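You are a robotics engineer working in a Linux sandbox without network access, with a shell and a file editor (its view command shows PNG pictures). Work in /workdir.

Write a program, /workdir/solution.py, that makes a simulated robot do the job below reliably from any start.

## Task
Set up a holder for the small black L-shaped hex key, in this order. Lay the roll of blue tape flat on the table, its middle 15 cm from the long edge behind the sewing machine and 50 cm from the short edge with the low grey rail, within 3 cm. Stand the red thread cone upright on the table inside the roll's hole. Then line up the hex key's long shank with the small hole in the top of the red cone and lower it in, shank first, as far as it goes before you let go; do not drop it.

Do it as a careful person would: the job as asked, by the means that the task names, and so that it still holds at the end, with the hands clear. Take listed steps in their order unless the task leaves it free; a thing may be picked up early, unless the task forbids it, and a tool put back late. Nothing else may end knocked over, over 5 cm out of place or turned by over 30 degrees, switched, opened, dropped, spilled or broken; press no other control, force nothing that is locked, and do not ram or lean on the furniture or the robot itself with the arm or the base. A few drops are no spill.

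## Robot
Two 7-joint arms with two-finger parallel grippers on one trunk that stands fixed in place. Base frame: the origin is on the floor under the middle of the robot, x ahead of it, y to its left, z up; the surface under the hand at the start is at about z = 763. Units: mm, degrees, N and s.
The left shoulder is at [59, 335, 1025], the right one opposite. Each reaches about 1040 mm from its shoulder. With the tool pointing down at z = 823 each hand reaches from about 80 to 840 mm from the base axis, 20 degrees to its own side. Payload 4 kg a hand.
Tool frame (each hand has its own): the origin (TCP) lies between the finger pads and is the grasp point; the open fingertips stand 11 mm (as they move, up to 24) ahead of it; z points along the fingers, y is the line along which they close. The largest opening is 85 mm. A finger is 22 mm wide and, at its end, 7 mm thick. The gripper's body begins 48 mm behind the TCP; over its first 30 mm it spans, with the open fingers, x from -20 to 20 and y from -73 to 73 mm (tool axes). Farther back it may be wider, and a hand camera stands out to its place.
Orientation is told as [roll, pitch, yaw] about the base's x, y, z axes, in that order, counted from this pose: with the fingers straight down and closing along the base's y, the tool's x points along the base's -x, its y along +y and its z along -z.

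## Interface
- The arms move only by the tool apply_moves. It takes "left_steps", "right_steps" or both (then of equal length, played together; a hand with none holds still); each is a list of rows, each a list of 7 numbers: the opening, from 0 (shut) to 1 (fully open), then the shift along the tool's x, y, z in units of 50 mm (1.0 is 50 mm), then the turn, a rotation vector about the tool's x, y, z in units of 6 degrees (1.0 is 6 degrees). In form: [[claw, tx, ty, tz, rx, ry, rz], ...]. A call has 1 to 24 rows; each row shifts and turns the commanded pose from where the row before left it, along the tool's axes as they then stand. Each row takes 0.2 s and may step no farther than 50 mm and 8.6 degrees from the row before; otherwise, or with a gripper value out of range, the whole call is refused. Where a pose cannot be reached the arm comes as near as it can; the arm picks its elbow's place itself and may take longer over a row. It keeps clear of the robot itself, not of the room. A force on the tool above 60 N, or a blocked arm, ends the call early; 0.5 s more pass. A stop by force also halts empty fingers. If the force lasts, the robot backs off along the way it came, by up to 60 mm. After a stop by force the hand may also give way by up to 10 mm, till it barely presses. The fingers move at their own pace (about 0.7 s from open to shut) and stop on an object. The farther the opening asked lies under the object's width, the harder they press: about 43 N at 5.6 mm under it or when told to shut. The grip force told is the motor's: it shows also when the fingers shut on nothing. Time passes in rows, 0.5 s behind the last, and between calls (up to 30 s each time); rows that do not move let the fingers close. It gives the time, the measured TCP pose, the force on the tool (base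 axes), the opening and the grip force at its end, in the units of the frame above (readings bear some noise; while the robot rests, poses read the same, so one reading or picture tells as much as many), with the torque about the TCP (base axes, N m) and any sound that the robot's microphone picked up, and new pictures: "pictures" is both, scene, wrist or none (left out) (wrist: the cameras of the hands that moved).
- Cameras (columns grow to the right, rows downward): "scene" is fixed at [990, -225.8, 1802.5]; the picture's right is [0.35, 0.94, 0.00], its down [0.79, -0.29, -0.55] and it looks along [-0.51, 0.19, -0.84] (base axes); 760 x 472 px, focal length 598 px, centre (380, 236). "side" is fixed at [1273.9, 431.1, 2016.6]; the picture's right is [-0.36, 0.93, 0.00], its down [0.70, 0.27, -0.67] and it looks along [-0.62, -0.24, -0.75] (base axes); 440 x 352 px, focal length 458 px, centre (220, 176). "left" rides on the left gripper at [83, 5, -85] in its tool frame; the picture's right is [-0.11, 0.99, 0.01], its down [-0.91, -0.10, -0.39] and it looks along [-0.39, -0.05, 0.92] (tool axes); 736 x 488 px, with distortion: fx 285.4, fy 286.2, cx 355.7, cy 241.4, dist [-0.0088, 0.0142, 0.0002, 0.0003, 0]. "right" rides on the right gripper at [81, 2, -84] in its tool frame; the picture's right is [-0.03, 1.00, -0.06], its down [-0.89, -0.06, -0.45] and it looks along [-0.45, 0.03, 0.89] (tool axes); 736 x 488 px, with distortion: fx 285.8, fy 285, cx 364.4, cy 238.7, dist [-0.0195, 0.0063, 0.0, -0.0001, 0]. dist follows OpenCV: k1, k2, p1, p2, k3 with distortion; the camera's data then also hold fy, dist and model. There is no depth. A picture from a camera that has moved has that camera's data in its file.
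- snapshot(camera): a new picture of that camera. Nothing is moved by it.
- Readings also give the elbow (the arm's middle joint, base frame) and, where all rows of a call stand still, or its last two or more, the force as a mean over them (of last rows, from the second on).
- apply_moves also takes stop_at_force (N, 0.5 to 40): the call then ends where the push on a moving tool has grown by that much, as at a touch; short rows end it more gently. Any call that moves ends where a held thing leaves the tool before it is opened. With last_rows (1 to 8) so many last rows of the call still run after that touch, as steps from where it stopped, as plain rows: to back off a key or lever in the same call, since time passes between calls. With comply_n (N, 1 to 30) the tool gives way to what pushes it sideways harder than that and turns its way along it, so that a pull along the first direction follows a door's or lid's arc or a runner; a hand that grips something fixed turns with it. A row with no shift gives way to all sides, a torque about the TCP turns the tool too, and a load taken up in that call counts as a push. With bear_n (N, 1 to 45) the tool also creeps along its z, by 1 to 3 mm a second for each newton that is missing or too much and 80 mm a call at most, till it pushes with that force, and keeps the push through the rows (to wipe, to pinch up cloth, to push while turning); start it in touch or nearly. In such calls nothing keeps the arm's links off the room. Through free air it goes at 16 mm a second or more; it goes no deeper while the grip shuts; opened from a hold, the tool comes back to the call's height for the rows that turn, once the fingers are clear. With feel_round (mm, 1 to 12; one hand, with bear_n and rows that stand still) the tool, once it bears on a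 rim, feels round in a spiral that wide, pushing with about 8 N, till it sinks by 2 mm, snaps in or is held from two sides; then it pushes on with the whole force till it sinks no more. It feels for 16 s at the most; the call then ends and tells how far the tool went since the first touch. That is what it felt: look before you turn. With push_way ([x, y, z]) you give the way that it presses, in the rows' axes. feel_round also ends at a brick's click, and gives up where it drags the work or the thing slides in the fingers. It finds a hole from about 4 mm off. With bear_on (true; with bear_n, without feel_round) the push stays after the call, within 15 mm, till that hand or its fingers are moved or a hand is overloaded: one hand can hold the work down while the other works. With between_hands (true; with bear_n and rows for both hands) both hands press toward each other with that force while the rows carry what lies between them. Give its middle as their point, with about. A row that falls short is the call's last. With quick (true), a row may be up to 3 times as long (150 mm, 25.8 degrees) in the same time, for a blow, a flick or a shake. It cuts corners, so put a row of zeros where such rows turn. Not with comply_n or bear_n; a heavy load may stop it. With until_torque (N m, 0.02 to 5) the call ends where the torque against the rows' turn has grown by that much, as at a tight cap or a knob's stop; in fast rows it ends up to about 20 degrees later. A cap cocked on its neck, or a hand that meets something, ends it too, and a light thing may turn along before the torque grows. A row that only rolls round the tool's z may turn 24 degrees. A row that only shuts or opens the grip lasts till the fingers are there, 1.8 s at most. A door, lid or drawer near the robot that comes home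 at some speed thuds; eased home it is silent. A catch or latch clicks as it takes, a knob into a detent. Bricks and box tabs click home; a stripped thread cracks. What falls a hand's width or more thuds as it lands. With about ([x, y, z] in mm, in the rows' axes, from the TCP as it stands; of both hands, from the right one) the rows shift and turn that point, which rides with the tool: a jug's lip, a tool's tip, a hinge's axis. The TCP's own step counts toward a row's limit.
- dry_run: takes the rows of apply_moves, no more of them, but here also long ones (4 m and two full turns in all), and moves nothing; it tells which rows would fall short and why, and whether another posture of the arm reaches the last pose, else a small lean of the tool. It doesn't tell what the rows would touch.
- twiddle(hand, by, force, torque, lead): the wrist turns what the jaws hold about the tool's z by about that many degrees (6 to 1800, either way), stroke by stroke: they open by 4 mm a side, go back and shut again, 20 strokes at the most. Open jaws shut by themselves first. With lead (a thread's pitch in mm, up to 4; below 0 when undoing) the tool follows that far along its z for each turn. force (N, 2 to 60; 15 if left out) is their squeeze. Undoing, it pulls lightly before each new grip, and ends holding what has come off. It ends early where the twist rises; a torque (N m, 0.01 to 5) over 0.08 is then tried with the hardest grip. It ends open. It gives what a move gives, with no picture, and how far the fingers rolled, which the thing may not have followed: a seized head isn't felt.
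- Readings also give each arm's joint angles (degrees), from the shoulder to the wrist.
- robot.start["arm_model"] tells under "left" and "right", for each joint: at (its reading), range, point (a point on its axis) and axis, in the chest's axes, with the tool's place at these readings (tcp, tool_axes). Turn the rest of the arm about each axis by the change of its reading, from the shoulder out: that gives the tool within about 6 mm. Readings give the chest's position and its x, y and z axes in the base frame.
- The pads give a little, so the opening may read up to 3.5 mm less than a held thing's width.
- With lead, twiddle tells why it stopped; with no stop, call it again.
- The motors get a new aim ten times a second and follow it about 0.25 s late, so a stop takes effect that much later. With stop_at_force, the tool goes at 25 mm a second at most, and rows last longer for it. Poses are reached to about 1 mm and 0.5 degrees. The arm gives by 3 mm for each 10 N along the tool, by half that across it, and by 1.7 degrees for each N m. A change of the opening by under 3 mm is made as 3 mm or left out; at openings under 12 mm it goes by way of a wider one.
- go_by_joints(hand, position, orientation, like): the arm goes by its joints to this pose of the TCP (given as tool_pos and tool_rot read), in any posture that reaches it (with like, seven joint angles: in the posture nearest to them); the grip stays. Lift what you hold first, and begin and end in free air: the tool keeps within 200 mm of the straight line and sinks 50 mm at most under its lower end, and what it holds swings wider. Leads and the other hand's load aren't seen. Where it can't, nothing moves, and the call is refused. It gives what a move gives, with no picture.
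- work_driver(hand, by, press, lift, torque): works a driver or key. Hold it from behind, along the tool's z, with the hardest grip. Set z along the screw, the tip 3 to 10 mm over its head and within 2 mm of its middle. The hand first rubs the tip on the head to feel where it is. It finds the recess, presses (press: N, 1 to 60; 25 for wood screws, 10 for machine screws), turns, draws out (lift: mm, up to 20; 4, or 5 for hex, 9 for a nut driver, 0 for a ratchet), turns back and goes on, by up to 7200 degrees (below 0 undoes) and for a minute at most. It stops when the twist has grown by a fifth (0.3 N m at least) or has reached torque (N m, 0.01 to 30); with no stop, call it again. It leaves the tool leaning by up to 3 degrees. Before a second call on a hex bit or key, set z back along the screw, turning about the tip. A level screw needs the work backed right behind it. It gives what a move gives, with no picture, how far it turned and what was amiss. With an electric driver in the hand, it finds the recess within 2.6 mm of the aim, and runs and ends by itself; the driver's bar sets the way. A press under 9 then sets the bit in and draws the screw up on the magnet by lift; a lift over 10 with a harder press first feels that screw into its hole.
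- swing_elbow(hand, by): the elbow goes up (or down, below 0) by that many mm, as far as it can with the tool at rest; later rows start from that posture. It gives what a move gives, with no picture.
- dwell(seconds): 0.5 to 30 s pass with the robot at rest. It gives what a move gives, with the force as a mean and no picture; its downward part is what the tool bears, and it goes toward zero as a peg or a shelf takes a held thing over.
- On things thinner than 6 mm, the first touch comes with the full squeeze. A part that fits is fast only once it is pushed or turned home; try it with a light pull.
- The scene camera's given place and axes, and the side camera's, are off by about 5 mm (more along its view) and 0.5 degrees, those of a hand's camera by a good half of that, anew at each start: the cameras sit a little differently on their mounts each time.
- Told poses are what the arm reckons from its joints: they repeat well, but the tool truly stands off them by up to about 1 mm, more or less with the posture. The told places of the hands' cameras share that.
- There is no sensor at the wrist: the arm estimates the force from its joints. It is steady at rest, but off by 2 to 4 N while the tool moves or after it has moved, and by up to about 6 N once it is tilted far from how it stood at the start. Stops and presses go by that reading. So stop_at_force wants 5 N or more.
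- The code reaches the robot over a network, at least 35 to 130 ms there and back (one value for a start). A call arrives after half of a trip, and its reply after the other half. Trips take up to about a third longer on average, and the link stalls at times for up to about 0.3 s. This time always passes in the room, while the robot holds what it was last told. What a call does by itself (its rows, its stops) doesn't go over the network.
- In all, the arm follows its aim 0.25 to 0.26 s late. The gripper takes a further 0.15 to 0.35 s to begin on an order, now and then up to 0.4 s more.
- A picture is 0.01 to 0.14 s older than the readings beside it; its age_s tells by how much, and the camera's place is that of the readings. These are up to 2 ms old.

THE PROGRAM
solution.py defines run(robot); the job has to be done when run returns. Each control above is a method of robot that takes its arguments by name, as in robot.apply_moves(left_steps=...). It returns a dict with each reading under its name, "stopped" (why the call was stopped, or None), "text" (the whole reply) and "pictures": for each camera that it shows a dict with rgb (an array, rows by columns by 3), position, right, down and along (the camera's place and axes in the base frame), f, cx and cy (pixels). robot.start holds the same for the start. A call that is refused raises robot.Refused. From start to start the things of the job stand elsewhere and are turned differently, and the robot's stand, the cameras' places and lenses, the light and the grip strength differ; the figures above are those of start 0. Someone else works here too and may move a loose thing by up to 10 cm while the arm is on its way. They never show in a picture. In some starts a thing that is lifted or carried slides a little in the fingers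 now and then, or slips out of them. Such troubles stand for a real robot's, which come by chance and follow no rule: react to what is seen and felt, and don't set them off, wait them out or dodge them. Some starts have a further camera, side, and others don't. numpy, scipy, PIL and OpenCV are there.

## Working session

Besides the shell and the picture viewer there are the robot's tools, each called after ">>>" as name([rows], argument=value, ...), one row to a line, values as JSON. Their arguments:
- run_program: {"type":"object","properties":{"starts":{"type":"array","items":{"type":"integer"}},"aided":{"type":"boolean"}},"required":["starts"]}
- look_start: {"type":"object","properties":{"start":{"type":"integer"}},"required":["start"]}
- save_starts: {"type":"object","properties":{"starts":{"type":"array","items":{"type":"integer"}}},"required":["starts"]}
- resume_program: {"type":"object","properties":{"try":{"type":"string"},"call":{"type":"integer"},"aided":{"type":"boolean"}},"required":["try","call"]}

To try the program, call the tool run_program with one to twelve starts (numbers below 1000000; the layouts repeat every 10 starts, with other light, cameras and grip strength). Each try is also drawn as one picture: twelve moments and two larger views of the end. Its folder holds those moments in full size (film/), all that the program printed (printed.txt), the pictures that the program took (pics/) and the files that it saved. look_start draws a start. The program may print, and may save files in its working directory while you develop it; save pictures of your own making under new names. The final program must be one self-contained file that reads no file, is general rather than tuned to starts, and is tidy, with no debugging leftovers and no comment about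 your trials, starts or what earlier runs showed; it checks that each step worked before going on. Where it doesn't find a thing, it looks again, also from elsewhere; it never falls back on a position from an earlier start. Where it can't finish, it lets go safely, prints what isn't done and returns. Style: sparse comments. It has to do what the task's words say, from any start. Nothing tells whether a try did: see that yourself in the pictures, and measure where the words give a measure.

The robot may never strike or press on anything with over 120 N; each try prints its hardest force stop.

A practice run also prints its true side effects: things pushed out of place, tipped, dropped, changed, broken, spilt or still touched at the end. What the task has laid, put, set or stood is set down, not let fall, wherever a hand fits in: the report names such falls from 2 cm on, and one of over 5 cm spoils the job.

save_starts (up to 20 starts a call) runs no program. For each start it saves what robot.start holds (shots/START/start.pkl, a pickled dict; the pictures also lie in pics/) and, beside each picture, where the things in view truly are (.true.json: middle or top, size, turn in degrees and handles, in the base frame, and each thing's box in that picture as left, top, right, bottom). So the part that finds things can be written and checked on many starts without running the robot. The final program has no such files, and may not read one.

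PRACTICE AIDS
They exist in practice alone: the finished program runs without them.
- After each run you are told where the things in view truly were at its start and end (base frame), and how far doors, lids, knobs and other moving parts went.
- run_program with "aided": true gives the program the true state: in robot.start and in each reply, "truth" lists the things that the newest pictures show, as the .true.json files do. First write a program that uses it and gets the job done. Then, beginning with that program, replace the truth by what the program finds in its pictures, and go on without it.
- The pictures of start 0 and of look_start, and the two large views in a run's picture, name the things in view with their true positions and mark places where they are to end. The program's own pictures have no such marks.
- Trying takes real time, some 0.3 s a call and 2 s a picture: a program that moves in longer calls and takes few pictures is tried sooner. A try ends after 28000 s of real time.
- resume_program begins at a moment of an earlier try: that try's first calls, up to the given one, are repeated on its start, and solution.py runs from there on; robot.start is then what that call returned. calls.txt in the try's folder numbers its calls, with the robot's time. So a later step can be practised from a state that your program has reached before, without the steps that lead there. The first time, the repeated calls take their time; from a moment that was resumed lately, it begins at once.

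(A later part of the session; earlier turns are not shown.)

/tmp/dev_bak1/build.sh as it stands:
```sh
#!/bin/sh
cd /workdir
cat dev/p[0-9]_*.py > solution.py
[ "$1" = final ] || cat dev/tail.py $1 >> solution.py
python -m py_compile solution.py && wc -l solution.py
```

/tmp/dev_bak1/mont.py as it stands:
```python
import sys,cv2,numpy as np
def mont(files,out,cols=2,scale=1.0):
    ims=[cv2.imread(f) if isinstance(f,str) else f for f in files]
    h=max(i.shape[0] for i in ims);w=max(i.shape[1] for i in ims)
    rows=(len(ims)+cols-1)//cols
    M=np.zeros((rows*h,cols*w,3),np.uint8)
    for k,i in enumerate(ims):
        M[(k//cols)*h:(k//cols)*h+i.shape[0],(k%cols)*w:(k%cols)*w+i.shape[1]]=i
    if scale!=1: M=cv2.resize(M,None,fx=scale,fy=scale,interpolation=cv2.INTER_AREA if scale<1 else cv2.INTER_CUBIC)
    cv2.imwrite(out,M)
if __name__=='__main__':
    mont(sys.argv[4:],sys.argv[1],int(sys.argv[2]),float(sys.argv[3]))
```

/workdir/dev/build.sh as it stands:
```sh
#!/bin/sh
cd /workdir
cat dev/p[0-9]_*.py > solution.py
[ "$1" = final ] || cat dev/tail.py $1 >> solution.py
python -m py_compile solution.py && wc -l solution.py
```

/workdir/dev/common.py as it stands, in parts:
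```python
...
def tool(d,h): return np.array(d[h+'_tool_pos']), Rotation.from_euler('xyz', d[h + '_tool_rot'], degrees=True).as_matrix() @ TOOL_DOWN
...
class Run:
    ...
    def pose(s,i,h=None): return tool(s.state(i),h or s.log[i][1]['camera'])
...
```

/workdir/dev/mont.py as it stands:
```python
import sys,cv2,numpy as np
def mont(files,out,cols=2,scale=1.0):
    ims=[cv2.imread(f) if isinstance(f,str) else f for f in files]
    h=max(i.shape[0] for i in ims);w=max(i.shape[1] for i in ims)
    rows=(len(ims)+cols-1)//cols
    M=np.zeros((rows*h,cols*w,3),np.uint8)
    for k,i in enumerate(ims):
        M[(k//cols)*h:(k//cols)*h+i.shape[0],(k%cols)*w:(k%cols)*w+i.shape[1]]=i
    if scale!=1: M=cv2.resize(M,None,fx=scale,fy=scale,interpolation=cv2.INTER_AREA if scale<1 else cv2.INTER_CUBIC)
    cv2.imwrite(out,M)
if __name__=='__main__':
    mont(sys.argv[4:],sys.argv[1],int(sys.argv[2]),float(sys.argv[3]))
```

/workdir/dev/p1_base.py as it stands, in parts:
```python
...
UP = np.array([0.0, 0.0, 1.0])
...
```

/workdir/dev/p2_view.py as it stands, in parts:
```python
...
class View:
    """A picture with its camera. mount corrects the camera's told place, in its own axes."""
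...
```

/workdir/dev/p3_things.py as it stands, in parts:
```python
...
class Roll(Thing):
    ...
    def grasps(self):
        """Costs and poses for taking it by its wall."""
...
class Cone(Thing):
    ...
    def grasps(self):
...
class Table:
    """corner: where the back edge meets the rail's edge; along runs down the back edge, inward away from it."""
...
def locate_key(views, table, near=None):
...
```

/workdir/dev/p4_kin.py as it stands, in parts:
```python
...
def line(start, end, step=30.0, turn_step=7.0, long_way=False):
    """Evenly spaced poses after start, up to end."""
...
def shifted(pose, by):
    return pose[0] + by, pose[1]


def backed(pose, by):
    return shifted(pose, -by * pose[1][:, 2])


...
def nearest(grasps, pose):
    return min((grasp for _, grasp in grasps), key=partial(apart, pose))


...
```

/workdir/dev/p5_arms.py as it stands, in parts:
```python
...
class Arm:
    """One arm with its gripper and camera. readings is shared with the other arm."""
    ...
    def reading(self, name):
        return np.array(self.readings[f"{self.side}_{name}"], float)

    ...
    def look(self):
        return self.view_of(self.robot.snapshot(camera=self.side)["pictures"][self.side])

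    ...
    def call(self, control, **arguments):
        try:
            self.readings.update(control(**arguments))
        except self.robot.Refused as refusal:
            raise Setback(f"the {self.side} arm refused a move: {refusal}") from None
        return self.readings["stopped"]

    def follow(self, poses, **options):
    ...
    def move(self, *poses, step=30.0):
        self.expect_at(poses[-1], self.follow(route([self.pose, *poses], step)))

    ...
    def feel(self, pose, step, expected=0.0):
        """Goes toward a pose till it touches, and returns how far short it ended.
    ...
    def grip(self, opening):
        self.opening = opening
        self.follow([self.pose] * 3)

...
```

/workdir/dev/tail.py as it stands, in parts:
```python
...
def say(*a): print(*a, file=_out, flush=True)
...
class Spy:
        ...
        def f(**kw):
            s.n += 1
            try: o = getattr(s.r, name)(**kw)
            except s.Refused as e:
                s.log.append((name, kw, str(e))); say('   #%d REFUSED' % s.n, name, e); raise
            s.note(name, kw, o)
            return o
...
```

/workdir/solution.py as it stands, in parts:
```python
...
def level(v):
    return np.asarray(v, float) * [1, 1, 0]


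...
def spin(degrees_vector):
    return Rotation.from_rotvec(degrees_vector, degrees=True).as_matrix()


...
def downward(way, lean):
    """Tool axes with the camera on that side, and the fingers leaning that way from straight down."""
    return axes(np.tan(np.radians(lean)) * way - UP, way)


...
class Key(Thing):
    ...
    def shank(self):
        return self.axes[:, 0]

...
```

View /workdir/dev/m1.png

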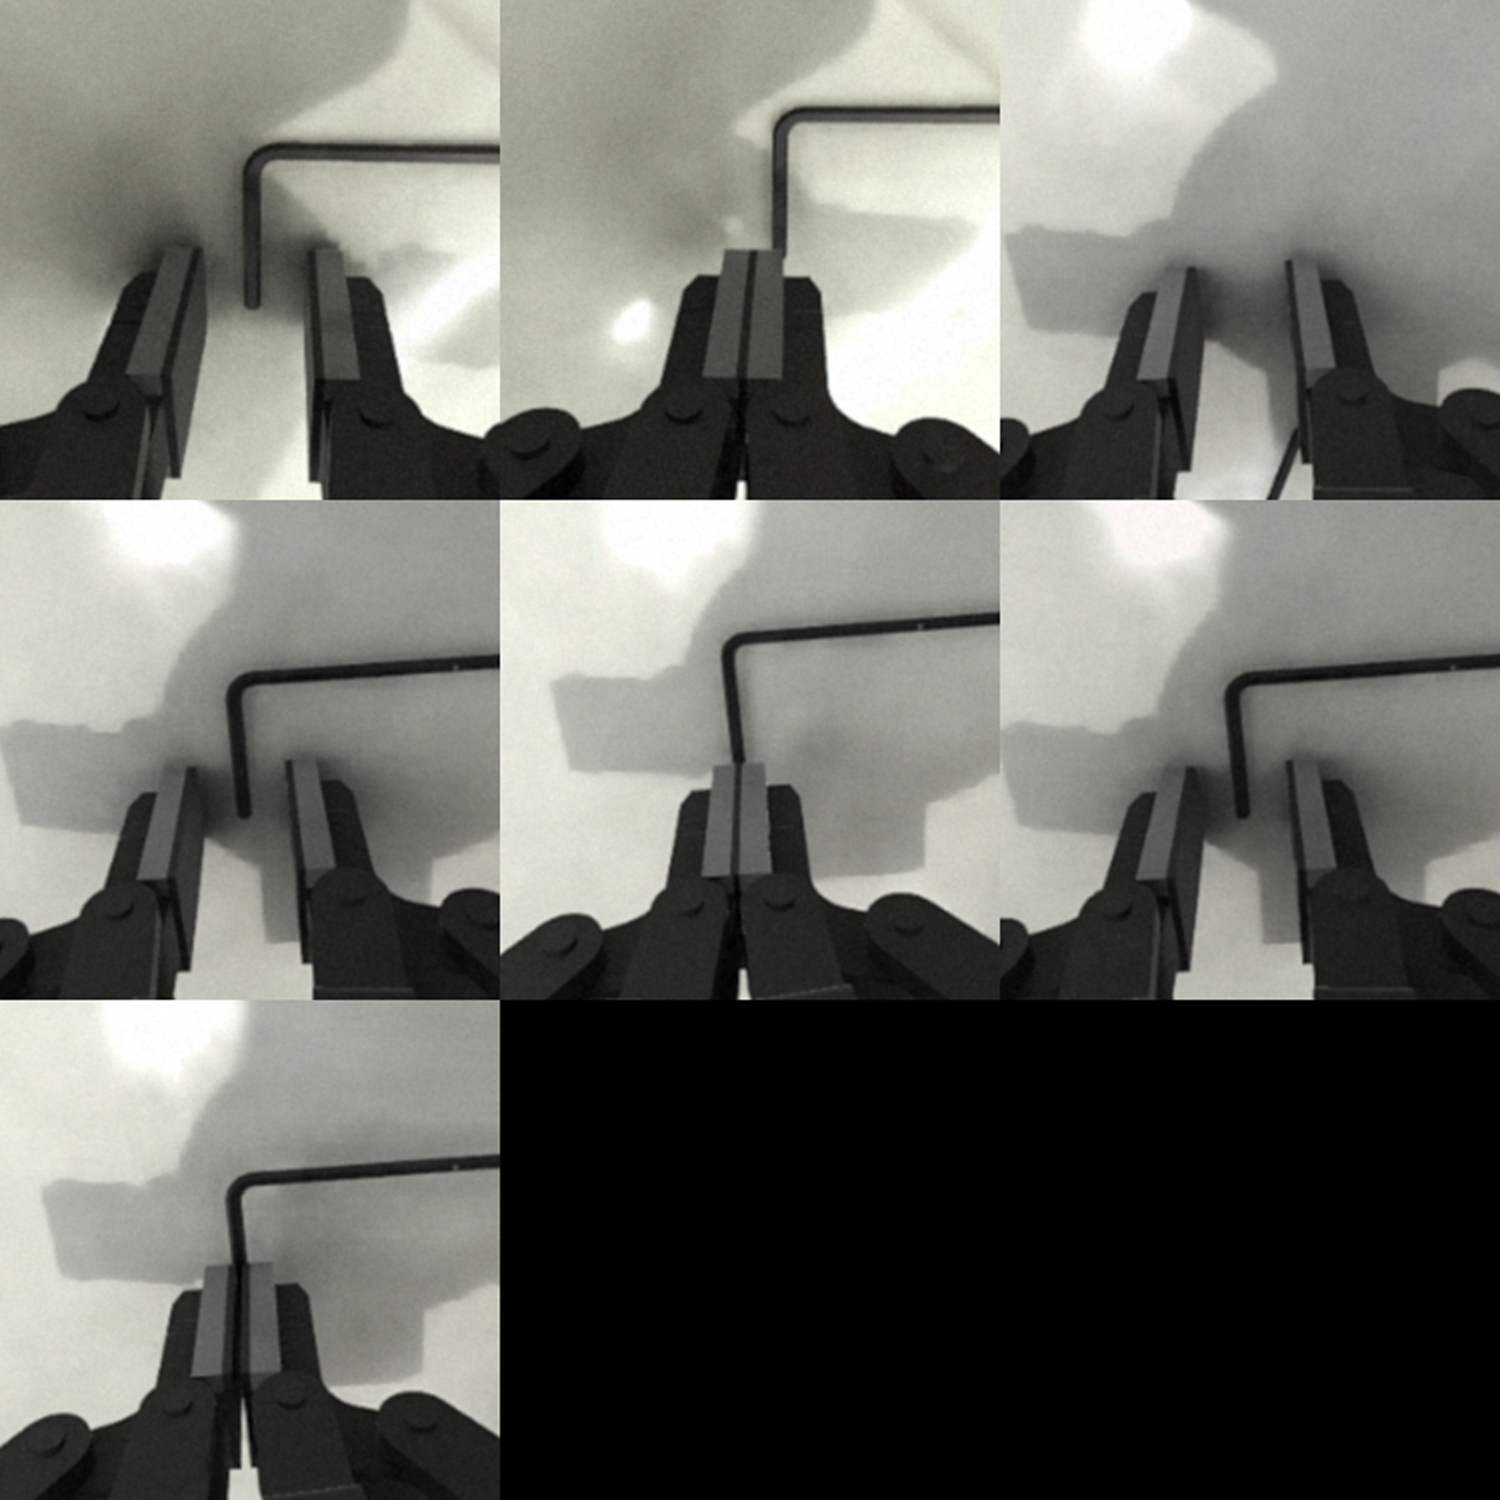

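```bash
cd /workdir && cat > dev/x_grip.py <<'E'
def _run(robot):
    rd = dict(robot.start)
    arm = Arm.__new__(Arm); arm.robot, arm.side, arm.readings, arm.opening, arm.load = robot, 'right', rd, 20.0, None
    arm.mount, arm.mount_share = np.array(MOUNT), 1.0
    z = arm.pose[0][2] - 23.7
    table = Table(np.array([100., -700, z]), np.array([1., 0, 0]))
    def st(tag): say('   >', tag, 'z %.1f' % (arm.pose[0][2] - z0), 'w', arm.reading('grip_width'), arm.reading('grasp_force'), 'Fz', arm.reading('ft_force')[2], (rd['stopped'] or '')[:70])
    def press(d): arm.follow([backed(arm.pose, -d)]); st('press')
    def g(o): arm.grip(o); st('grip %g' % o)
    def ramp(os, **kw):
        arm.opening = os[-1]; arm.call(robot.apply_moves, right_steps=[[o / 85, 0, 0, 0, 0, 0, 0] for o in os], **kw); st('ramp')
    V = {'7,0': lambda: (g(7), g(0)),
         'press3,0': lambda: (press(3), g(0)),
         '7,press3,0': lambda: (g(7), press(3), g(0)),
         '7,press3,1': lambda: (g(7), press(3), g(1)),
         '1': lambda: g(1),
         'bear10': lambda: ramp([20, 20, 20, 0, 0, 0, 0], bear_n=10),
         'ramp': lambda: ramp([17, 14, 11, 8, 5, 2, 2, 2]),
         'up.7,0': lambda: (press(-0.7), g(0)),
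         }
    for name in NAMES or V:
        say('=====', name)
        arm.move(backed(arm.pose, 48))
        key = locate_key([arm.look()], table, arm.pose[0])
        grasp = nearest(key.grasps(), shifted(arm.pose, -48 * UP))
        arm.move(backed(grasp, 48)); arm.move(backed(grasp, 15)); arm.feel(backed(grasp, -8), 1.5, 13)
        z0 = arm.pose[0][2]; p0 = arm.pose
        V[name]()
        arm.follow(line(arm.pose, shifted(p0, 10 * UP), 4)); st('lift')
        if arm.reading('grip_width') > 0.5:
            arm.look(); arm.call(robot.dwell, seconds=10); st('dwell'); arm.look()
            arm.follow(line(arm.pose, shifted(p0, 1.5 * UP), 4)); st('down')
        arm.grip(20.0)
NAMES = None
E
grep 'goal ERR' runs/007_start[14]/dev.txt; sed -n '68,72p' runs/007_start4/calls.txt | cut -c1-150
```

```text
runs/007_start1/dev.txt:goal ERR [-3.   0.8  0.3] [(array([2.8, 2.7, 4.6]), np.float64(0.9487179487179487)), (array([ 2. ,  0.2, -2.6]), np.float64(0.7948717948717948))]
runs/007_start4/dev.txt:goal ERR [-1.9  0.2 -0.7] [(array([ 0.5, -0.9,  3. ]), np.float64(0.9358974358974359)), (array([-2.6, -0.1,  2.1]), np.float64(0.7948717948717948))]
68 112.4 s apply_moves
69 112.5 s snapshot
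70 114.3 s apply_moves
71 115.2 s apply_moves
72 116.8 s apply_moves
```

```bash
cd /workdir && dev/build.sh dev/x_grip.py && echo "MOUNT=[0.5,-0.9,3.0]" >> solution.py
```

```text
1576 solution.py
```

>>> resume_program(try="007_start4", call=68)

```text
start 4: the program ran to its end; ended at 247 s after 83 calls; force stops 0; side effects: the hand isn't clear of hex key; picture: runs/008_start4/film.png
truly, at the start (base frame, mm): masking tape middle [293.0, -53.0, 770.0], turned -156.0 degrees; table's back leaf top [357.0, 28.0, 758.0], turned 87.0 degrees; red thread cone middle [294.0, 283.0, 817.0], turned -136.0 degrees; hex key middle [468.0, -277.0, 760.0], turned 127.0 degrees; brown patch middle [629.0, -258.0, 863.0], its own corners [[690.0, -321.0, 863.0], [679.0, -186.0, 863.0], [567.0, -195.0, 863.0], [578.0, -331.0, 863.0]], 100% lying open; brown patch middle [630.0, -259.0, 860.0], its own corners [[691.0, -321.0, 860.0], [686.0, -191.0, 860.0], [574.0, -191.0, 860.0], [573.0, -327.0, 860.0]], 100% lying open; brown patch middle [631.0, -259.0, 861.0], its own corners [[684.0, -330.0, 861.0], [696.0, -201.0, 861.0], [578.0, -189.0, 861.0], [572.0, -324.0, 861.0]], 100% lying open; tied bundle of patches middle [627.0, -259.0, 844.0], turned 89.0 degrees; blue thread cone middle [407.0, 281.0, 817.0], turned 90.0 degrees; tied bundle of patches middle [630.0, -257.0, 812.0], turned 90.0 degrees; foot pressure knob middle [815.0, -36.0, 1030.0], turned to 0.0 degrees (shut -180.0, open 180.0); foot lifter lever middle [758.0, -23.0, 873.0], turned to 80.0 degrees (shut 0.0, open 80.0); tied bundle of patches middle [628.0, -256.0, 777.0], turned 90.0 degrees; brown thread cone middle [588.0, 448.0, 844.0], turned 87.0 degrees
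truly, at the end (base frame, mm): masking tape middle [360.0, -81.0, 770.0], turned -157.0 degrees; table's back leaf top [357.0, 28.0, 758.0], turned 87.0 degrees; red thread cone middle [360.0, -81.0, 817.0], turned -136.0 degrees; hex key middle [483.0, -292.0, 760.0], turned 129.0 degrees; tied bundle of patches middle [628.0, -256.0, 777.0], turned 90.0 degrees; tied bundle of patches middle [630.0, -257.0, 812.0], turned 90.0 degrees; tied bundle of patches middle [627.0, -259.0, 844.0], turned 89.0 degrees; brown patch middle [629.0, -258.0, 863.0], its own corners [[690.0, -321.0, 863.0], [679.0, -186.0, 863.0], [567.0, -195.0, 863.0], [578.0, -331.0, 863.0]], 100% lying open; brown patch middle [630.0, -259.0, 860.0], its own corners [[691.0, -321.0, 860.0], [686.0, -191.0, 860.0], [574.0, -191.0, 860.0], [573.0, -327.0, 860.0]], 100% lying open; brown patch middle [631.0, -259.0, 861.0], its own corners [[684.0, -330.0, 861.0], [696.0, -201.0, 861.0], [578.0, -189.0, 861.0], [572.0, -324.0, 861.0]], 100% lying open; brown patch middle [601.0, -449.0, 775.0], its own corners [[620.0, -535.0, 775.0], [682.0, -414.0, 775.0], [582.0, -363.0, 775.0], [520.0, -484.0, 775.0]], 100% lying open; tied bundle of patches middle [605.0, -450.0, 766.0], turned 60.0 degrees; blue thread cone middle [407.0, 281.0, 817.0], turned 90.0 degrees; grey tie strip middle [822.0, -323.0, 760.0], its own corners [[883.0, -317.0, 759.0], [763.0, -421.0, 759.0], [755.0, -409.0, 759.0], [871.0, -325.0, 759.0]], 100% lying open; tied bundle of patches middle [771.0, -502.0, 777.0], turned 78.0 degrees; foot lifter lever middle [758.0, -23.0, 873.0], turned to 80.0 degrees (shut 0.0, open 80.0)
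truly, parts that move: foot pressure knob turns from -180 (shut) to 180 (open) degrees: 0 at the start, 0 to 0 on the way, 0 at the end; foot lifter lever turns from 0 (shut) to 80 (open) degrees: 80 at the start, 80 to 80 on the way, 80 at the end
```

```bash
cd /workdir && d=$(ls -d runs/* | tail -1); echo $d; grep -v '^   #' $d/dev.txt | grep -v feel
```

```text
runs/008_start4
===== 7,0
   > grip 7 z 0.1 w 6.3 0.0 Fz -0.7 
   > grip 0 z 2.3 w 0.0 26.3 Fz 2.4 
   > lift z 7.8 w 0.0 26.9 Fz -2.0 
===== press3,0
   > press z 0.0 w 19.9 0.5 Fz 5.0 
   > grip 0 z 2.3 w 0.0 23.5 Fz 9.3 
   > lift z 4.4 w 0.0 25.9 Fz -1.6 stopped in row 3 (right hand): the held thing left the tool; the comma
===== 7,press3,0
   > grip 7 z 0.1 w 5.9 0.1 Fz -0.3 
   > press z 0.0 w 5.9 0.1 Fz 6.5 
   > grip 0 z -0.1 w 2.8 27.4 Fz 6.1 
   > lift z 7.6 w 2.4 27.2 Fz -1.3 
   > dwell z 7.3 w 2.4 27.4 Fz -1.2 
   > down z 1.0 w 2.4 26.9 Fz -0.4 
===== 7,press3,1
   > grip 7 z 0.1 w 5.9 0.0 Fz -1.1 
   > press z 0.0 w 5.9 1.0 Fz 5.5 
   > grip 1 z 2.6 w 0.0 26.0 Fz 0.6 stopped in row 3 (right hand): the held thing left the tool; the comma
   > lift z 9.4 w 0.0 26.6 Fz -2.3 
===== 1
   > grip 1 z 2.3 w 0.0 22.9 Fz 4.6 
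   > lift z 7.9 w 0.0 26.4 Fz -2.6 stopped in row 2 (right hand): the held thing left the tool; the comma
===== bear10
   > ramp z 0.1 w 2.8 14.4 Fz 9.2 
   > lift z 3.7 w 2.8 14.1 Fz -1.1 
   > dwell z 3.9 w 2.8 14.4 Fz -1.2 
   > down z 1.9 w 2.8 14.3 Fz -0.9 
===== ramp
   > ramp z 2.9 w 2.1 0.1 Fz -0.3 stopped in row 8 (right hand): the held thing left the tool; the comma
   > lift z 4.7 w 2.1 0.1 Fz -1.5 stopped in row 1 (right hand): the held thing left the tool; the comma
   > dwell z 4.7 w 2.1 0.1 Fz -0.5 
   > down z 2.8 w 2.1 0.0 Fz 2.7 
===== up.7,0
   > press z 0.1 w 19.9 0.1 Fz -1.5 
   > grip 0 z 2.4 w 0.0 26.3 Fz 3.4 
   > lift z 8.3 w 0.0 27.1 Fz -0.4 
cpu 1.155406544
```

```bash
cd /workdir && cat > dev/x_grip.py <<'E'
def _run(robot):
    rd = dict(robot.start)
    arm = Arm.__new__(Arm); arm.robot, arm.side, arm.readings, arm.opening, arm.load = robot, 'right', rd, 20.0, None
    MOUNT = [0.5, -0.9, 3.0] if arm.pose[0][1] < -200 else [2.8, 2.7, 4.6]
    arm.mount, arm.mount_share = np.array(MOUNT), 1.0
    z = arm.pose[0][2] - 23.7
    table = Table(np.array([100., -700, z]), np.array([1., 0, 0]))
    out = []
    def st(tag): out.append('%s z%.1f w%.1f g%.0f F%.0f%s' % (tag, arm.pose[0][2] - z0, arm.reading('grip_width'), arm.reading('grasp_force'), arm.reading('ft_force')[2], ' STOP' + ('60' if 'limit' in rd['stopped'] else '') if rd['stopped'] else ''))
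    def press(d): arm.follow([backed(arm.pose, -d)])
    def g(o): arm.grip(o); st('g%g' % o)
    def ramp(os, **kw):
        arm.opening = os[-1]; arm.call(robot.apply_moves, right_steps=[[o / 85, 0, 0, 0, 0, 0, 0] for o in os], **kw); st('ramp')
    for rep in range(REPS):
      for name in NAMES:
        arm.move(backed(arm.pose, 48))
        key = locate_key([arm.look()], table, arm.pose[0])
        grasp = nearest(key.grasps(), shifted(arm.pose, -48 * UP))
        arm.move(backed(grasp, 15)); arm.feel(backed(grasp, -8), 1.5, 13)
        z0 = arm.pose[0][2]; p0 = arm.pose; out.clear()
        eval(name)
        arm.follow(line(arm.pose, shifted(p0, 14 * UP), 7)); st('lift')
        ok = arm.reading('grip_width') > 0.5 and arm.reading('grasp_force') > 3
        if ok: arm.follow(line(arm.pose, shifted(p0, 1.5 * UP), 7))
        say('R', 'OK  ' if ok else 'FAIL', name, '|', ' | '.join(out))
        arm.grip(20.0)
REPS = 4
NAMES = ['g(4.5),g(0)', 'g(4.8),g(1.5)', 'ramp([20,20,20,0,0,0,0],bear_n=10)', 'ramp([20,20,20,0,0,0,0],bear_n=20)', 'g(6),ramp([6,6,6,0,0,0,0],bear_n=10)', 'g(4.5),press(3),g(0)']
E
dev/build.sh dev/x_grip.py
```

```text
1570 solution.py
```

>>> resume_program(try="007_start4", call=68)

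```text
start 4: the program crashed; ended at 350 s after 160 calls; force stops 0; side effects: none; picture: runs/009_start4/film.png
truly, at the start (base frame, mm): masking tape middle [293.0, -53.0, 770.0], turned -156.0 degrees; table's back leaf top [357.0, 28.0, 758.0], turned 87.0 degrees; red thread cone middle [294.0, 283.0, 817.0], turned -136.0 degrees; hex key middle [468.0, -277.0, 760.0], turned 127.0 degrees; brown patch middle [629.0, -258.0, 863.0], its own corners [[690.0, -321.0, 863.0], [679.0, -186.0, 863.0], [567.0, -195.0, 863.0], [578.0, -331.0, 863.0]], 100% lying open; brown patch middle [630.0, -259.0, 860.0], its own corners [[691.0, -321.0, 860.0], [686.0, -191.0, 860.0], [574.0, -191.0, 860.0], [573.0, -327.0, 860.0]], 100% lying open; brown patch middle [631.0, -259.0, 861.0], its own corners [[684.0, -330.0, 861.0], [696.0, -201.0, 861.0], [578.0, -189.0, 861.0], [572.0, -324.0, 861.0]], 100% lying open; tied bundle of patches middle [627.0, -259.0, 844.0], turned 89.0 degrees; blue thread cone middle [407.0, 281.0, 817.0], turned 90.0 degrees; tied bundle of patches middle [630.0, -257.0, 812.0], turned 90.0 degrees; foot pressure knob middle [815.0, -36.0, 1030.0], turned to 0.0 degrees (shut -180.0, open 180.0); foot lifter lever middle [758.0, -23.0, 873.0], turned to 80.0 degrees (shut 0.0, open 80.0); tied bundle of patches middle [628.0, -256.0, 777.0], turned 90.0 degrees; brown thread cone middle [588.0, 448.0, 844.0], turned 87.0 degrees
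truly, at the end (base frame, mm): masking tape middle [360.0, -81.0, 770.0], turned -157.0 degrees; table's back leaf top [357.0, 28.0, 758.0], turned 87.0 degrees; red thread cone middle [360.0, -81.0, 817.0], turned -136.0 degrees; hex key middle [541.0, -317.0, 760.0], turned 123.0 degrees; tied bundle of patches middle [627.0, -259.0, 844.0], turned 89.0 degrees; brown patch middle [629.0, -258.0, 863.0], its own corners [[691.0, -321.0, 863.0], [679.0, -186.0, 863.0], [567.0, -195.0, 863.0], [578.0, -331.0, 863.0]], 100% lying open; brown patch middle [630.0, -259.0, 860.0], its own corners [[691.0, -320.0, 860.0], [687.0, -191.0, 860.0], [574.0, -191.0, 860.0], [574.0, -327.0, 860.0]], 100% lying open; tied bundle of patches middle [630.0, -257.0, 812.0], turned 90.0 degrees; brown patch middle [632.0, -259.0, 861.0], its own corners [[685.0, -330.0, 861.0], [696.0, -201.0, 861.0], [579.0, -189.0, 861.0], [572.0, -324.0, 861.0]], 100% lying open; tied bundle of patches middle [628.0, -256.0, 777.0], turned 90.0 degrees; brown patch middle [601.0, -449.0, 775.0], its own corners [[620.0, -535.0, 775.0], [682.0, -414.0, 775.0], [582.0, -363.0, 775.0], [520.0, -484.0, 775.0]], 100% lying open; brown patch middle [603.0, -451.0, 773.0], its own corners [[626.0, -536.0, 773.0], [682.0, -412.0, 773.0], [572.0, -369.0, 773.0], [523.0, -489.0, 773.0]], 100% lying open; tied bundle of patches middle [605.0, -450.0, 766.0], turned 60.0 degrees; blue thread cone middle [407.0, 281.0, 817.0], turned 90.0 degrees; grey tie strip middle [822.0, -323.0, 760.0], its own corners [[883.0, -317.0, 759.0], [763.0, -421.0, 759.0], [755.0, -409.0, 759.0], [871.0, -325.0, 759.0]], 100% lying open; foot lifter lever middle [758.0, -23.0, 873.0], turned to 80.0 degrees (shut 0.0, open 80.0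)
truly, parts that move: foot pressure knob turns from -180 (shut) to 180 (open) degrees: 0 at the start, 0 to 0 on the way, 0 at the end; foot lifter lever turns from 0 (shut) to 80 (open) degrees: 80 at the start, 80 to 80 on the way, 80 at the end
Traceback (most recent call last):
  File "solution.py", line 1540, in run
    try: _run(spy)
         ~~~~^^^^^
  File "solution.py", line 1560, in _run
    grasp = nearest(key.grasps(), shifted(arm.pose, -48 * UP))
                    ^^^^^^^^^^
AttributeError: 'NoneType' object has no attribute 'grasps'
```

>>> resume_program(try="007_start1", call=79)

```text
start 1: the program crashed; ended at 254 s after 83 calls; force stops 2, the hardest at 60 N; side effects: hex key on the floor; hex key was dropped, not set down; picture: runs/010_start1/film.png
truly, at the start (base frame, mm): masking tape middle [706.0, -33.0, 765.0], turned -5.0 degrees; table's back leaf top [739.0, 37.0, 752.0], turned 45.0 degrees; red thread cone middle [803.0, 217.0, 811.0], turned 128.0 degrees; hex key middle [413.0, -147.0, 753.0], turned 124.0 degrees
truly, at the end (base frame, mm): masking tape middle [665.0, -49.0, 765.0], turned -4.0 degrees; table's back leaf top [739.0, 37.0, 752.0], turned 45.0 degrees; red thread cone middle [665.0, -49.0, 811.0], turned 131.0 degrees; hex key middle [469.0, 192.0, -7.0], turned 111.0 degrees; blue thread cone middle [957.0, 207.0, 811.0], turned 86.0 degrees; tied bundle of patches middle [744.0, -357.0, 837.0], turned 46.0 degrees; tied bundle of patches middle [748.0, -357.0, 805.0], turned 48.0 degrees; brown patch middle [746.0, -358.0, 856.0], its own corners [[749.0, -446.0, 856.0], [832.0, -338.0, 856.0], [743.0, -269.0, 856.0], [660.0, -377.0, 856.0]], 100% lying open;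 brown patch middle [746.0, -359.0, 854.0], its own corners [[750.0, -445.0, 853.0], [834.0, -347.0, 854.0], [751.0, -271.0, 854.0], [659.0, -370.0, 854.0]], 100% lying open; tied bundle of patches middle [747.0, -355.0, 770.0], turned 47.0 degrees; brown patch middle [747.0, -360.0, 855.0], its own corners [[739.0, -448.0, 855.0], [834.0, -360.0, 855.0], [756.0, -272.0, 855.0], [660.0, -368.0, 855.0]], 100% lying open; brown patch middle [597.0, -480.0, 768.0], its own corners [[553.0, -556.0, 768.0], [680.0, -509.0, 768.0], [641.0, -403.0, 768.0], [513.0, -451.0, 768.0]], 100% lying open; brown patch middle [597.0, -482.0, 767.0], its own corners [[557.0, -560.0, 767.0], [681.0, -507.0, 767.0], [629.0, -401.0, 767.0], [512.0, -457.0, 767.0]], 100% lying open; tied bundle of patches middle [599.0, -483.0, 759.0], turned 17.0 degrees
truly, parts that move: foot lifter lever turns from 0 (shut) to 80 (open) degrees: 80 at the start, 80 to 80 on the way, 80 at the end
Traceback (most recent call last):
  File "solution.py", line 1540, in run
    try: _run(spy)
         ~~~~^^^^^
  File "solution.py", line 1560, in _run
    grasp = nearest(key.grasps(), shifted(arm.pose, -48 * UP))
                    ^^^^^^^^^^
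AttributeError: 'NoneType' object has no attribute 'grasps'
```

```bash
cd /workdir; for d in $(ls -d runs/* | tail -2); do echo $d; grep '^R' $d/dev.txt | sort -s -k3,3 -b; done
```

```text
runs/009_start4
R FAIL g(4.5),g(0) | g4.5 z0.0 w4.5 g0 F-2 | g0 z0.0 w0.0 g27 F-1 STOP | lift z14.3 w0.0 g27 F-1
R FAIL g(4.5),g(0) | g4.5 z0.1 w3.8 g0 F-1 | g0 z2.8 w0.0 g27 F-1 STOP | lift z13.4 w0.0 g26 F-2
R FAIL g(4.5),g(0) | g4.5 z0.1 w3.8 g0 F-0 | g0 z2.6 w0.0 g27 F-0 STOP | lift z13.4 w0.0 g27 F-2
R FAIL g(4.5),g(0) | g4.5 z0.0 w3.8 g0 F-1 | g0 z-0.1 w0.0 g27 F-1 STOP | lift z13.8 w0.0 g27 F0
R OK   g(4.5),press(3),g(0) | g4.5 z0.1 w3.8 g0 F-2 | g0 z0.0 w2.8 g28 F6 | lift z11.2 w2.8 g28 F-2
R OK   g(4.5),press(3),g(0) | g4.5 z0.1 w3.8 g0 F-0 | g0 z0.0 w2.8 g28 F6 | lift z11.3 w2.8 g28 F-1
R OK   g(4.5),press(3),g(0) | g4.5 z0.1 w3.8 g0 F-1 | g0 z0.0 w2.4 g27 F6 | lift z10.9 w2.4 g27 F-1
R FAIL g(4.8),g(1.5) | g4.8 z0.1 w3.8 g0 F-1 | g1.5 z2.5 w0.0 g27 F-1 STOP | lift z13.5 w0.0 g26 F-3
R FAIL g(4.8),g(1.5) | g4.8 z0.0 w3.8 g0 F-1 | g1.5 z2.4 w0.0 g26 F0 STOP | lift z13.6 w0.0 g27 F-2
R FAIL g(4.8),g(1.5) | g4.8 z0.1 w3.8 g0 F-1 | g1.5 z0.3 w2.4 g27 F0 | lift z13.3 w0.0 g27 F-0 STOP
R FAIL g(6),ramp([6,6,6,0,0,0,0],bear_n=10) | g6 z0.1 w5.9 g0 F-2 | ramp z0.1 w2.8 g28 F12 | lift z2.7 w0.0 g26 F-2 STOP
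R FAIL g(6),ramp([6,6,6,0,0,0,0],bear_n=10) | g6 z0.1 w5.9 g0 F0 | ramp z0.0 w2.8 g28 F10 | lift z3.1 w0.0 g20 F0 STOP
R OK   g(6),ramp([6,6,6,0,0,0,0],bear_n=10) | g6 z0.0 w5.9 g0 F-0 | ramp z-0.1 w2.8 g27 F10 | lift z10.0 w2.4 g27 F-2
R FAIL ramp([20,20,20,0,0,0,0],bear_n=10) | ramp z-0.1 w2.4 g28 F10 | lift z9.3 w0.0 g24 F-2 STOP
R OK   ramp([20,20,20,0,0,0,0],bear_n=10) | ramp z-0.3 w2.8 g10 F11 | lift z8.5 w2.8 g9 F-2
R OK   ramp([20,20,20,0,0,0,0],bear_n=10) | ramp z-0.1 w2.8 g28 F10 | lift z9.3 w2.8 g28 F-1
R OK   ramp([20,20,20,0,0,0,0],bear_n=20) | ramp z-0.3 w2.4 g27 F20 | lift z4.3 w2.4 g28 F-2
R OK   ramp([20,20,20,0,0,0,0],bear_n=20) | ramp z-0.3 w2.4 g27 F19 | lift z4.0 w2.4 g27 F-3
R OK   ramp([20,20,20,0,0,0,0],bear_n=20) | ramp z-0.1 w2.8 g10 F20 | lift z3.8 w2.8 g10 F0
runs/010_start1
R FAIL g(4.5),g(0) | g4.5 z0.1 w4.0 g0 F1 STOP | g0 z2.5 w0.0 g81 F3 STOP60 | lift z12.5 w0.0 g73 F-1 STOP
R OK   g(4.5),g(0) | g4.5 z0.1 w4.0 g0 F1 | g0 z0.0 w2.8 g86 F1 | lift z13.6 w2.8 g87 F-1
R OK   g(4.5),press(3),g(0) | g4.5 z0.1 w4.0 g0 F1 | g0 z-0.2 w2.8 g86 F8 | lift z10.9 w2.8 g85 F-2
R FAIL g(4.8),g(1.5) | g4.8 z0.0 w4.0 g0 F0 | g1.5 z2.6 w0.0 g73 F2 STOP60 | lift z13.8 w0.0 g73 F-1
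R OK   g(4.8),g(1.5) | g4.8 z0.1 w4.0 g0 F1 | g1.5 z0.0 w2.8 g86 F1 | lift z13.7 w2.8 g87 F-0
R FAIL g(6),ramp([6,6,6,0,0,0,0],bear_n=10) | g6 z0.1 w6.0 g0 F1 | ramp z2.6 w0.0 g82 F9 | lift z8.6 w0.0 g53 F-2 STOP
R FAIL ramp([20,20,20,0,0,0,0],bear_n=10) | ramp z2.2 w0.0 g82 F9 | lift z8.3 w0.0 g66 F-2 STOP
R FAIL ramp([20,20,20,0,0,0,0],bear_n=10) | ramp z-0.4 w0.0 g70 F1 STOP | lift z14.3 w0.0 g70 F-2
R OK   ramp([20,20,20,0,0,0,0],bear_n=20) | ramp z0.1 w2.8 g42 F21 | lift z5.0 w2.8 g42 F-1
R FAIL ramp([20,20,20,0,0,0,0],bear_n=20) | ramp z-0.3 w3.2 g85 F20 | lift z4.5 w0.0 g71 F-2 STOP
```

```bash
cd /workdir && cat > dev/t3.py <<'E'
exec(open('dev/common.py').read())
def pics(path):
    log=pickle.load(open(path+'/log.pkl','rb'))
    sn=[i for i,e in enumerate(log) if e[0]=='snapshot']
    fs=sorted((f for f in glob.glob(path+'/pics/*.png')),key=lambda f:int(f.split('/')[-1].split('_')[0]))[-len(sn):]
    return log,[(i,dict(list(log[i][2]['pictures'].values())[0],rgb=cv2.imread(f)[...,::-1].copy())) for i,f in zip(sn,fs)]
if __name__=='__main__':
  for path,M in (('runs/009_start4',[0.5,-0.9,3.0]),('runs/010_start1',[2.8,2.7,4.6])):
    log,P=pics(path); z=tool(log[0][2],'right')[0][2]-23.7; tb=Table(np.array([100.,-700,z]),np.array([1.,0,0]))
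    R=[l.strip()[:130] for l in open(path+'/dev.txt') if l.startswith('R')]
    keys=[locate_key([View(p,M)],tb,tool(log[i-1][2],'right')[0]) for i,p in P]
    for a,b,r in zip(keys,keys[1:],R):
        print(None if not b else ((b.origin-a.origin)@np.column_stack([a.shank,a.arm])).round(1), b and '%.1f'%np.degrees(np.cross(a.shank,b.shank)[2]),r)
    mont([p['rgb'][100:340,220:520,::-1] for i,p in P],'dev/m1.png',6)
E
python dev/t3.py
```

```text
[ 6.2 -7.6] 7.7 R FAIL g(4.5),g(0) | g4.5 z0.0 w4.5 g0 F-2 | g0 z0.0 w0.0 g27 F-1 STOP | lift z14.3 w0.0 g27 F-1
[ 2.  -3.1] 1.6 R FAIL g(4.8),g(1.5) | g4.8 z0.1 w3.8 g0 F-1 | g1.5 z2.5 w0.0 g27 F-1 STOP | lift z13.5 w0.0 g26 F-3
[0.9 1.2] 0.2 R FAIL ramp([20,20,20,0,0,0,0],bear_n=10) | ramp z-0.1 w2.4 g28 F10 | lift z9.3 w0.0 g24 F-2 STOP
[0.9 1.3] -0.0 R OK   ramp([20,20,20,0,0,0,0],bear_n=20) | ramp z-0.3 w2.4 g27 F20 | lift z4.3 w2.4 g28 F-2
[-9.5 -8.6] -7.8 R FAIL g(6),ramp([6,6,6,0,0,0,0],bear_n=10) | g6 z0.1 w5.9 g0 F-2 | ramp z0.1 w2.8 g28 F12 | lift z2.7 w0.0 g26 F-2 STOP
[0.8 0.2] 0.2 R OK   g(4.5),press(3),g(0) | g4.5 z0.1 w3.8 g0 F-2 | g0 z0.0 w2.8 g28 F6 | lift z11.2 w2.8 g28 F-2
[ 3.8 -2.5] 2.8 R FAIL g(4.5),g(0) | g4.5 z0.1 w3.8 g0 F-1 | g0 z2.8 w0.0 g27 F-1 STOP | lift z13.4 w0.0 g26 F-2
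[ 2.4 -1.2] 0.2 R FAIL g(4.8),g(1.5) | g4.8 z0.0 w3.8 g0 F-1 | g1.5 z2.4 w0.0 g26 F0 STOP | lift z13.6 w0.0 g27 F-2
[-0.3  0.7] 0.1 R OK   ramp([20,20,20,0,0,0,0],bear_n=10) | ramp z-0.3 w2.8 g10 F11 | lift z8.5 w2.8 g9 F-2
[17.1 -1.3] 5.3 R OK   ramp([20,20,20,0,0,0,0],bear_n=20) | ramp z-0.3 w2.4 g27 F19 | lift z4.0 w2.4 g27 F-3
[10.2 -1.5] -2.7 R FAIL g(6),ramp([6,6,6,0,0,0,0],bear_n=10) | g6 z0.1 w5.9 g0 F0 | ramp z0.0 w2.8 g28 F10 | lift z3.1 w0.0 g20 F0 STOP
[0.6 0.5] 0.1 R OK   g(4.5),press(3),g(0) | g4.5 z0.1 w3.8 g0 F-0 | g0 z0.0 w2.8 g28 F6 | lift z11.3 w2.8 g28 F-1
[ 5.4 -0.3] -1.7 R FAIL g(4.5),g(0) | g4.5 z0.1 w3.8 g0 F-0 | g0 z2.6 w0.0 g27 F-0 STOP | lift z13.4 w0.0 g27 F-2
[ 0.7 -3.1] -5.0 R FAIL g(4.8),g(1.5) | g4.8 z0.1 w3.8 g0 F-1 | g1.5 z0.3 w2.4 g27 F0 | lift z13.3 w0.0 g27 F-0 STOP
[0.  1.1] -0.2 R OK   ramp([20,20,20,0,0,0,0],bear_n=10) | ramp z-0.1 w2.8 g28 F10 | lift z9.3 w2.8 g28 F-1
[0.5 1.2] 0.1 R OK   ramp([20,20,20,0,0,0,0],bear_n=20) | ramp z-0.1 w2.8 g10 F20 | lift z3.8 w2.8 g10 F0
[1.6 0.8] 0.0 R OK   g(6),ramp([6,6,6,0,0,0,0],bear_n=10) | g6 z0.0 w5.9 g0 F-0 | ramp z-0.1 w2.8 g27 F10 | lift z10.0 w2.4 g27 F-2
[-0.   2.3] 0.5 R OK   g(4.5),press(3),g(0) | g4.5 z0.1 w3.8 g0 F-1 | g0 z0.0 w2.4 g27 F6 | lift z10.9 w2.4 g27 F-1
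None None R FAIL g(4.5),g(0) | g4.5 z0.0 w3.8 g0 F-1 | g0 z-0.1 w0.0 g27 F-1 STOP | lift z13.8 w0.0 g27 F0
[-1.8 -1. ] -0.8 R FAIL g(4.5),g(0) | g4.5 z0.1 w4.0 g0 F1 STOP | g0 z2.5 w0.0 g81 F3 STOP60 | lift z12.5 w0.0 g73 F-1 STOP
[1.1 0.9] 0.1 R FAIL g(4.8),g(1.5) | g4.8 z0.0 w4.0 g0 F0 | g1.5 z2.6 w0.0 g73 F2 STOP60 | lift z13.8 w0.0 g73 F-1
[-0.7 -1.3] -0.4 R FAIL ramp([20,20,20,0,0,0,0],bear_n=10) | ramp z2.2 w0.0 g82 F9 | lift z8.3 w0.0 g66 F-2 STOP
[-7.6 -9.8] 5.4 R OK   ramp([20,20,20,0,0,0,0],bear_n=20) | ramp z0.1 w2.8 g42 F21 | lift z5.0 w2.8 g42 F-1
[-1.1  0.7] 0.1 R FAIL g(6),ramp([6,6,6,0,0,0,0],bear_n=10) | g6 z0.1 w6.0 g0 F1 | ramp z2.6 w0.0 g82 F9 | lift z8.6 w0.0 g53 F-2 STOP
[12.1 -0.5] -0.1 R OK   g(4.5),press(3),g(0) | g4.5 z0.1 w4.0 g0 F1 | g0 z-0.2 w2.8 g86 F8 | lift z10.9 w2.8 g85 F-2
[ 4.3 -0.3] -0.1 R OK   g(4.5),g(0) | g4.5 z0.1 w4.0 g0 F1 | g0 z0.0 w2.8 g86 F1 | lift z13.6 w2.8 g87 F-1
[-4.4 -0.6] 0.1 R OK   g(4.8),g(1.5) | g4.8 z0.1 w4.0 g0 F1 | g1.5 z0.0 w2.8 g86 F1 | lift z13.7 w2.8 g87 F-0
[  1.2 -30.8] -12.2 R FAIL ramp([20,20,20,0,0,0,0],bear_n=10) | ramp z-0.4 w0.0 g70 F1 STOP | lift z14.3 w0.0 g70 F-2
None None R FAIL ramp([20,20,20,0,0,0,0],bear_n=20) | ramp z-0.3 w3.2 g85 F20 | lift z4.5 w0.0 g71 F-2 STOP
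```

View /workdir/dev/m1.png

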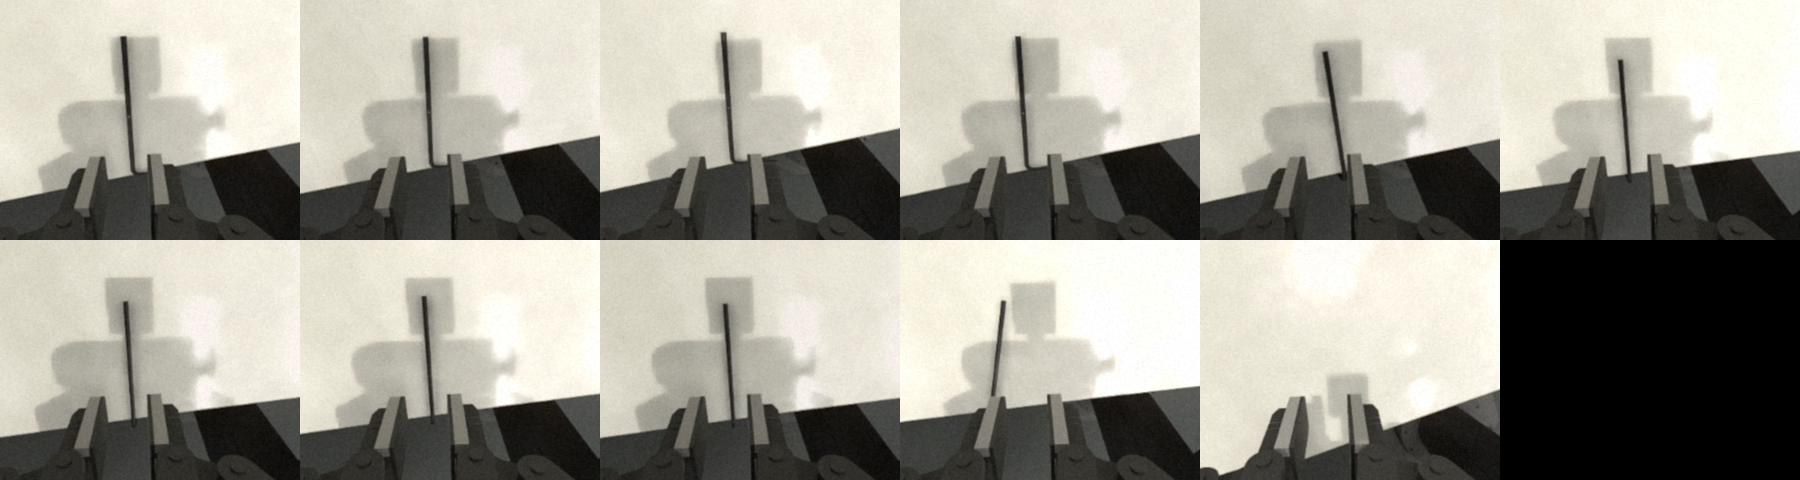

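```bash
cd /workdir && cat > dev/x_grip.py <<'E'
def _run(robot):
    rd = dict(robot.start)
    arm = Arm.__new__(Arm); arm.robot, arm.side, arm.readings, arm.opening, arm.load = robot, 'right', rd, 20.0, None
    MOUNT = [0.5, -0.9, 3.0] if arm.pose[0][2] > 780 else [2.8, 2.7, 4.6]
    arm.mount, arm.mount_share = np.array(MOUNT), 1.0
    z = arm.pose[0][2] - 23.7
    table = Table(np.array([100., -700, z]), np.array([1., 0, 0]))
    out = []; S = {}
    def st(tag): out.append('%s z%.1f w%.1f g%.0f F%.0f%s' % (tag, arm.pose[0][2] - S['p0'][0][2], arm.reading('grip_width'), arm.reading('grasp_force'), arm.reading('ft_force')[2], ' STOP' + ('60' if 'limit' in rd['stopped'] else '') if rd['stopped'] else ''))
    def press(d): arm.follow([shifted(arm.pose, -d * UP)])
    def g(o): arm.grip(o); st('g%g' % o)
    def ramp(os, **kw):
        arm.opening = os[-1]; arm.call(robot.apply_moves, right_steps=[[o / 85, 0, 0, 0, 0, 0, 0] for o in os], **kw); st('ramp')
    def at(along=30.5, lean=0, roll=0, yaw=0, shank=False):
        key = S['key']
        p, way = (key.origin + along * key.shank, key.shank * np.sign(key.shank[0])) if shank else (key.origin + along * key.arm, -key.arm)
        f = downward(way, lean) @ spin([roll, 0, yaw])
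        grasp = backed((p + UP * (0.19 * abs(lean) + 0.3 * abs(roll) - 1.5), f), 23.7)
        arm.move(shifted(grasp, 30 * UP)); arm.move(shifted(grasp, 9 * UP)); arm.feel(shifted(grasp, -8 * UP), 1.5, 11)
        S['p0'] = arm.pose
    home = None
    for rep in range(REPS):
      for name in NAMES:
        arm.move(shifted(arm.pose, 48 * UP))
        key = S['key'] = locate_key([arm.look()], table, arm.pose[0])
        if not key: say('R LOST'); return
        home = key.origin if home is None else home
        out.clear()
        eval(name)
        p0 = S['p0']
        arm.follow(line(arm.pose, shifted(p0, 14 * UP), 7)); st('lift')
        def ok(): return arm.reading('grip_width') > 0.5 and arm.reading('grasp_force') > 3
        if ok():
            p1 = shifted(p0, level(home - key.origin))
            arm.follow(line(arm.pose, shifted(p1, 8 * UP), 5) + [shifted(p1, 8 * UP)] * HOLD); st('hold')
        say('R', 'OK  ' if ok() else 'FAIL', name, '|', ' | '.join(out))
        if ok(): arm.follow(line(arm.pose, shifted(p1, 1.5 * UP), 7))
        arm.grip(20.0)
REPS, HOLD = 3, 12
E
dev/build.sh dev/x_grip.py; cat >> solution.py <<'E'
NAMES = ['at(lean=4),g(0)', 'at(lean=-4),g(0)', 'at(lean=-12),g(0)', 'at(roll=3),g(0)', 'at(18),g(0)', 'at(46,shank=True),g(0)', 'at(yaw=10),g(0)', 'at(37),g(0)']
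E
```

```text
1581 solution.py
```

>>> resume_program(try="007_start4", call=68)

```text
start 4: the program ran to its end; ended at 374 s after 200 calls; force stops 5, the hardest at 60 N; side effects: the hand isn't clear of hex key; picture: runs/011_start4/film.png
truly, at the start (base frame, mm): masking tape middle [293.0, -53.0, 770.0], turned -156.0 degrees; table's back leaf top [357.0, 28.0, 758.0], turned 87.0 degrees; red thread cone middle [294.0, 283.0, 817.0], turned -136.0 degrees; hex key middle [468.0, -277.0, 760.0], turned 127.0 degrees; brown patch middle [629.0, -258.0, 863.0], its own corners [[690.0, -321.0, 863.0], [679.0, -186.0, 863.0], [567.0, -195.0, 863.0], [578.0, -331.0, 863.0]], 100% lying open; brown patch middle [630.0, -259.0, 860.0], its own corners [[691.0, -321.0, 860.0], [686.0, -191.0, 860.0], [574.0, -191.0, 860.0], [573.0, -327.0, 860.0]], 100% lying open; brown patch middle [631.0, -259.0, 861.0], its own corners [[684.0, -330.0, 861.0], [696.0, -201.0, 861.0], [578.0, -189.0, 861.0], [572.0, -324.0, 861.0]], 100% lying open; tied bundle of patches middle [627.0, -259.0, 844.0], turned 89.0 degrees; blue thread cone middle [407.0, 281.0, 817.0], turned 90.0 degrees; tied bundle of patches middle [630.0, -257.0, 812.0], turned 90.0 degrees; foot pressure knob middle [815.0, -36.0, 1030.0], turned to 0.0 degrees (shut -180.0, open 180.0); foot lifter lever middle [758.0, -23.0, 873.0], turned to 80.0 degrees (shut 0.0, open 80.0); tied bundle of patches middle [628.0, -256.0, 777.0], turned 90.0 degrees; brown thread cone middle [588.0, 448.0, 844.0], turned 87.0 degrees
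truly, at the end (base frame, mm): masking tape middle [360.0, -81.0, 770.0], turned -157.0 degrees; table's back leaf top [357.0, 28.0, 758.0], turned 87.0 degrees; red thread cone middle [360.0, -81.0, 817.0], turned -136.0 degrees; hex key middle [451.0, -293.0, 760.0], turned 100.0 degrees; tied bundle of patches middle [629.0, -256.0, 777.0], turned 90.0 degrees; tied bundle of patches middle [630.0, -257.0, 812.0], turned 90.0 degrees; tied bundle of patches middle [628.0, -259.0, 844.0], turned 88.0 degrees; brown patch middle [629.0, -258.0, 863.0], its own corners [[691.0, -321.0, 863.0], [680.0, -186.0, 863.0], [567.0, -195.0, 863.0], [579.0, -331.0, 863.0]], 100% lying open; brown patch middle [632.0, -259.0, 861.0], its own corners [[685.0, -330.0, 861.0], [697.0, -201.0, 861.0], [579.0, -189.0, 861.0], [573.0, -324.0, 861.0]], 100% lying open; brown patch middle [601.0, -449.0, 775.0], its own corners [[620.0, -535.0, 775.0], [682.0, -414.0, 775.0], [582.0, -363.0, 775.0], [520.0, -484.0, 775.0]], 100% lying open; tied bundle of patches middle [605.0, -450.0, 766.0], turned 60.0 degrees; blue thread cone middle [407.0, 281.0, 817.0], turned 90.0 degrees; grey tie strip middle [822.0, -323.0, 760.0], its own corners [[883.0, -317.0, 759.0], [763.0, -421.0, 759.0], [755.0, -409.0, 759.0], [871.0, -325.0, 759.0]], 100% lying open; foot lifter lever middle [758.0, -23.0, 873.0], turned to 80.0 degrees (shut 0.0, open 80.0); brown thread cone middle [588.0, 448.0, 844.0], turned 87.0 degrees; tied bundle of patches middle [771.0, -502.0, 777.0], turned 78.0 degrees
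truly, parts that move: foot pressure knob turns from -180 (shut) to 180 (open) degrees: 0 at the start, 0 to 0 on the way, 0 at the end; foot lifter lever turns from 0 (shut) to 80 (open) degrees: 80 at the start, 80 to 80 on the way, 80 at the end
```

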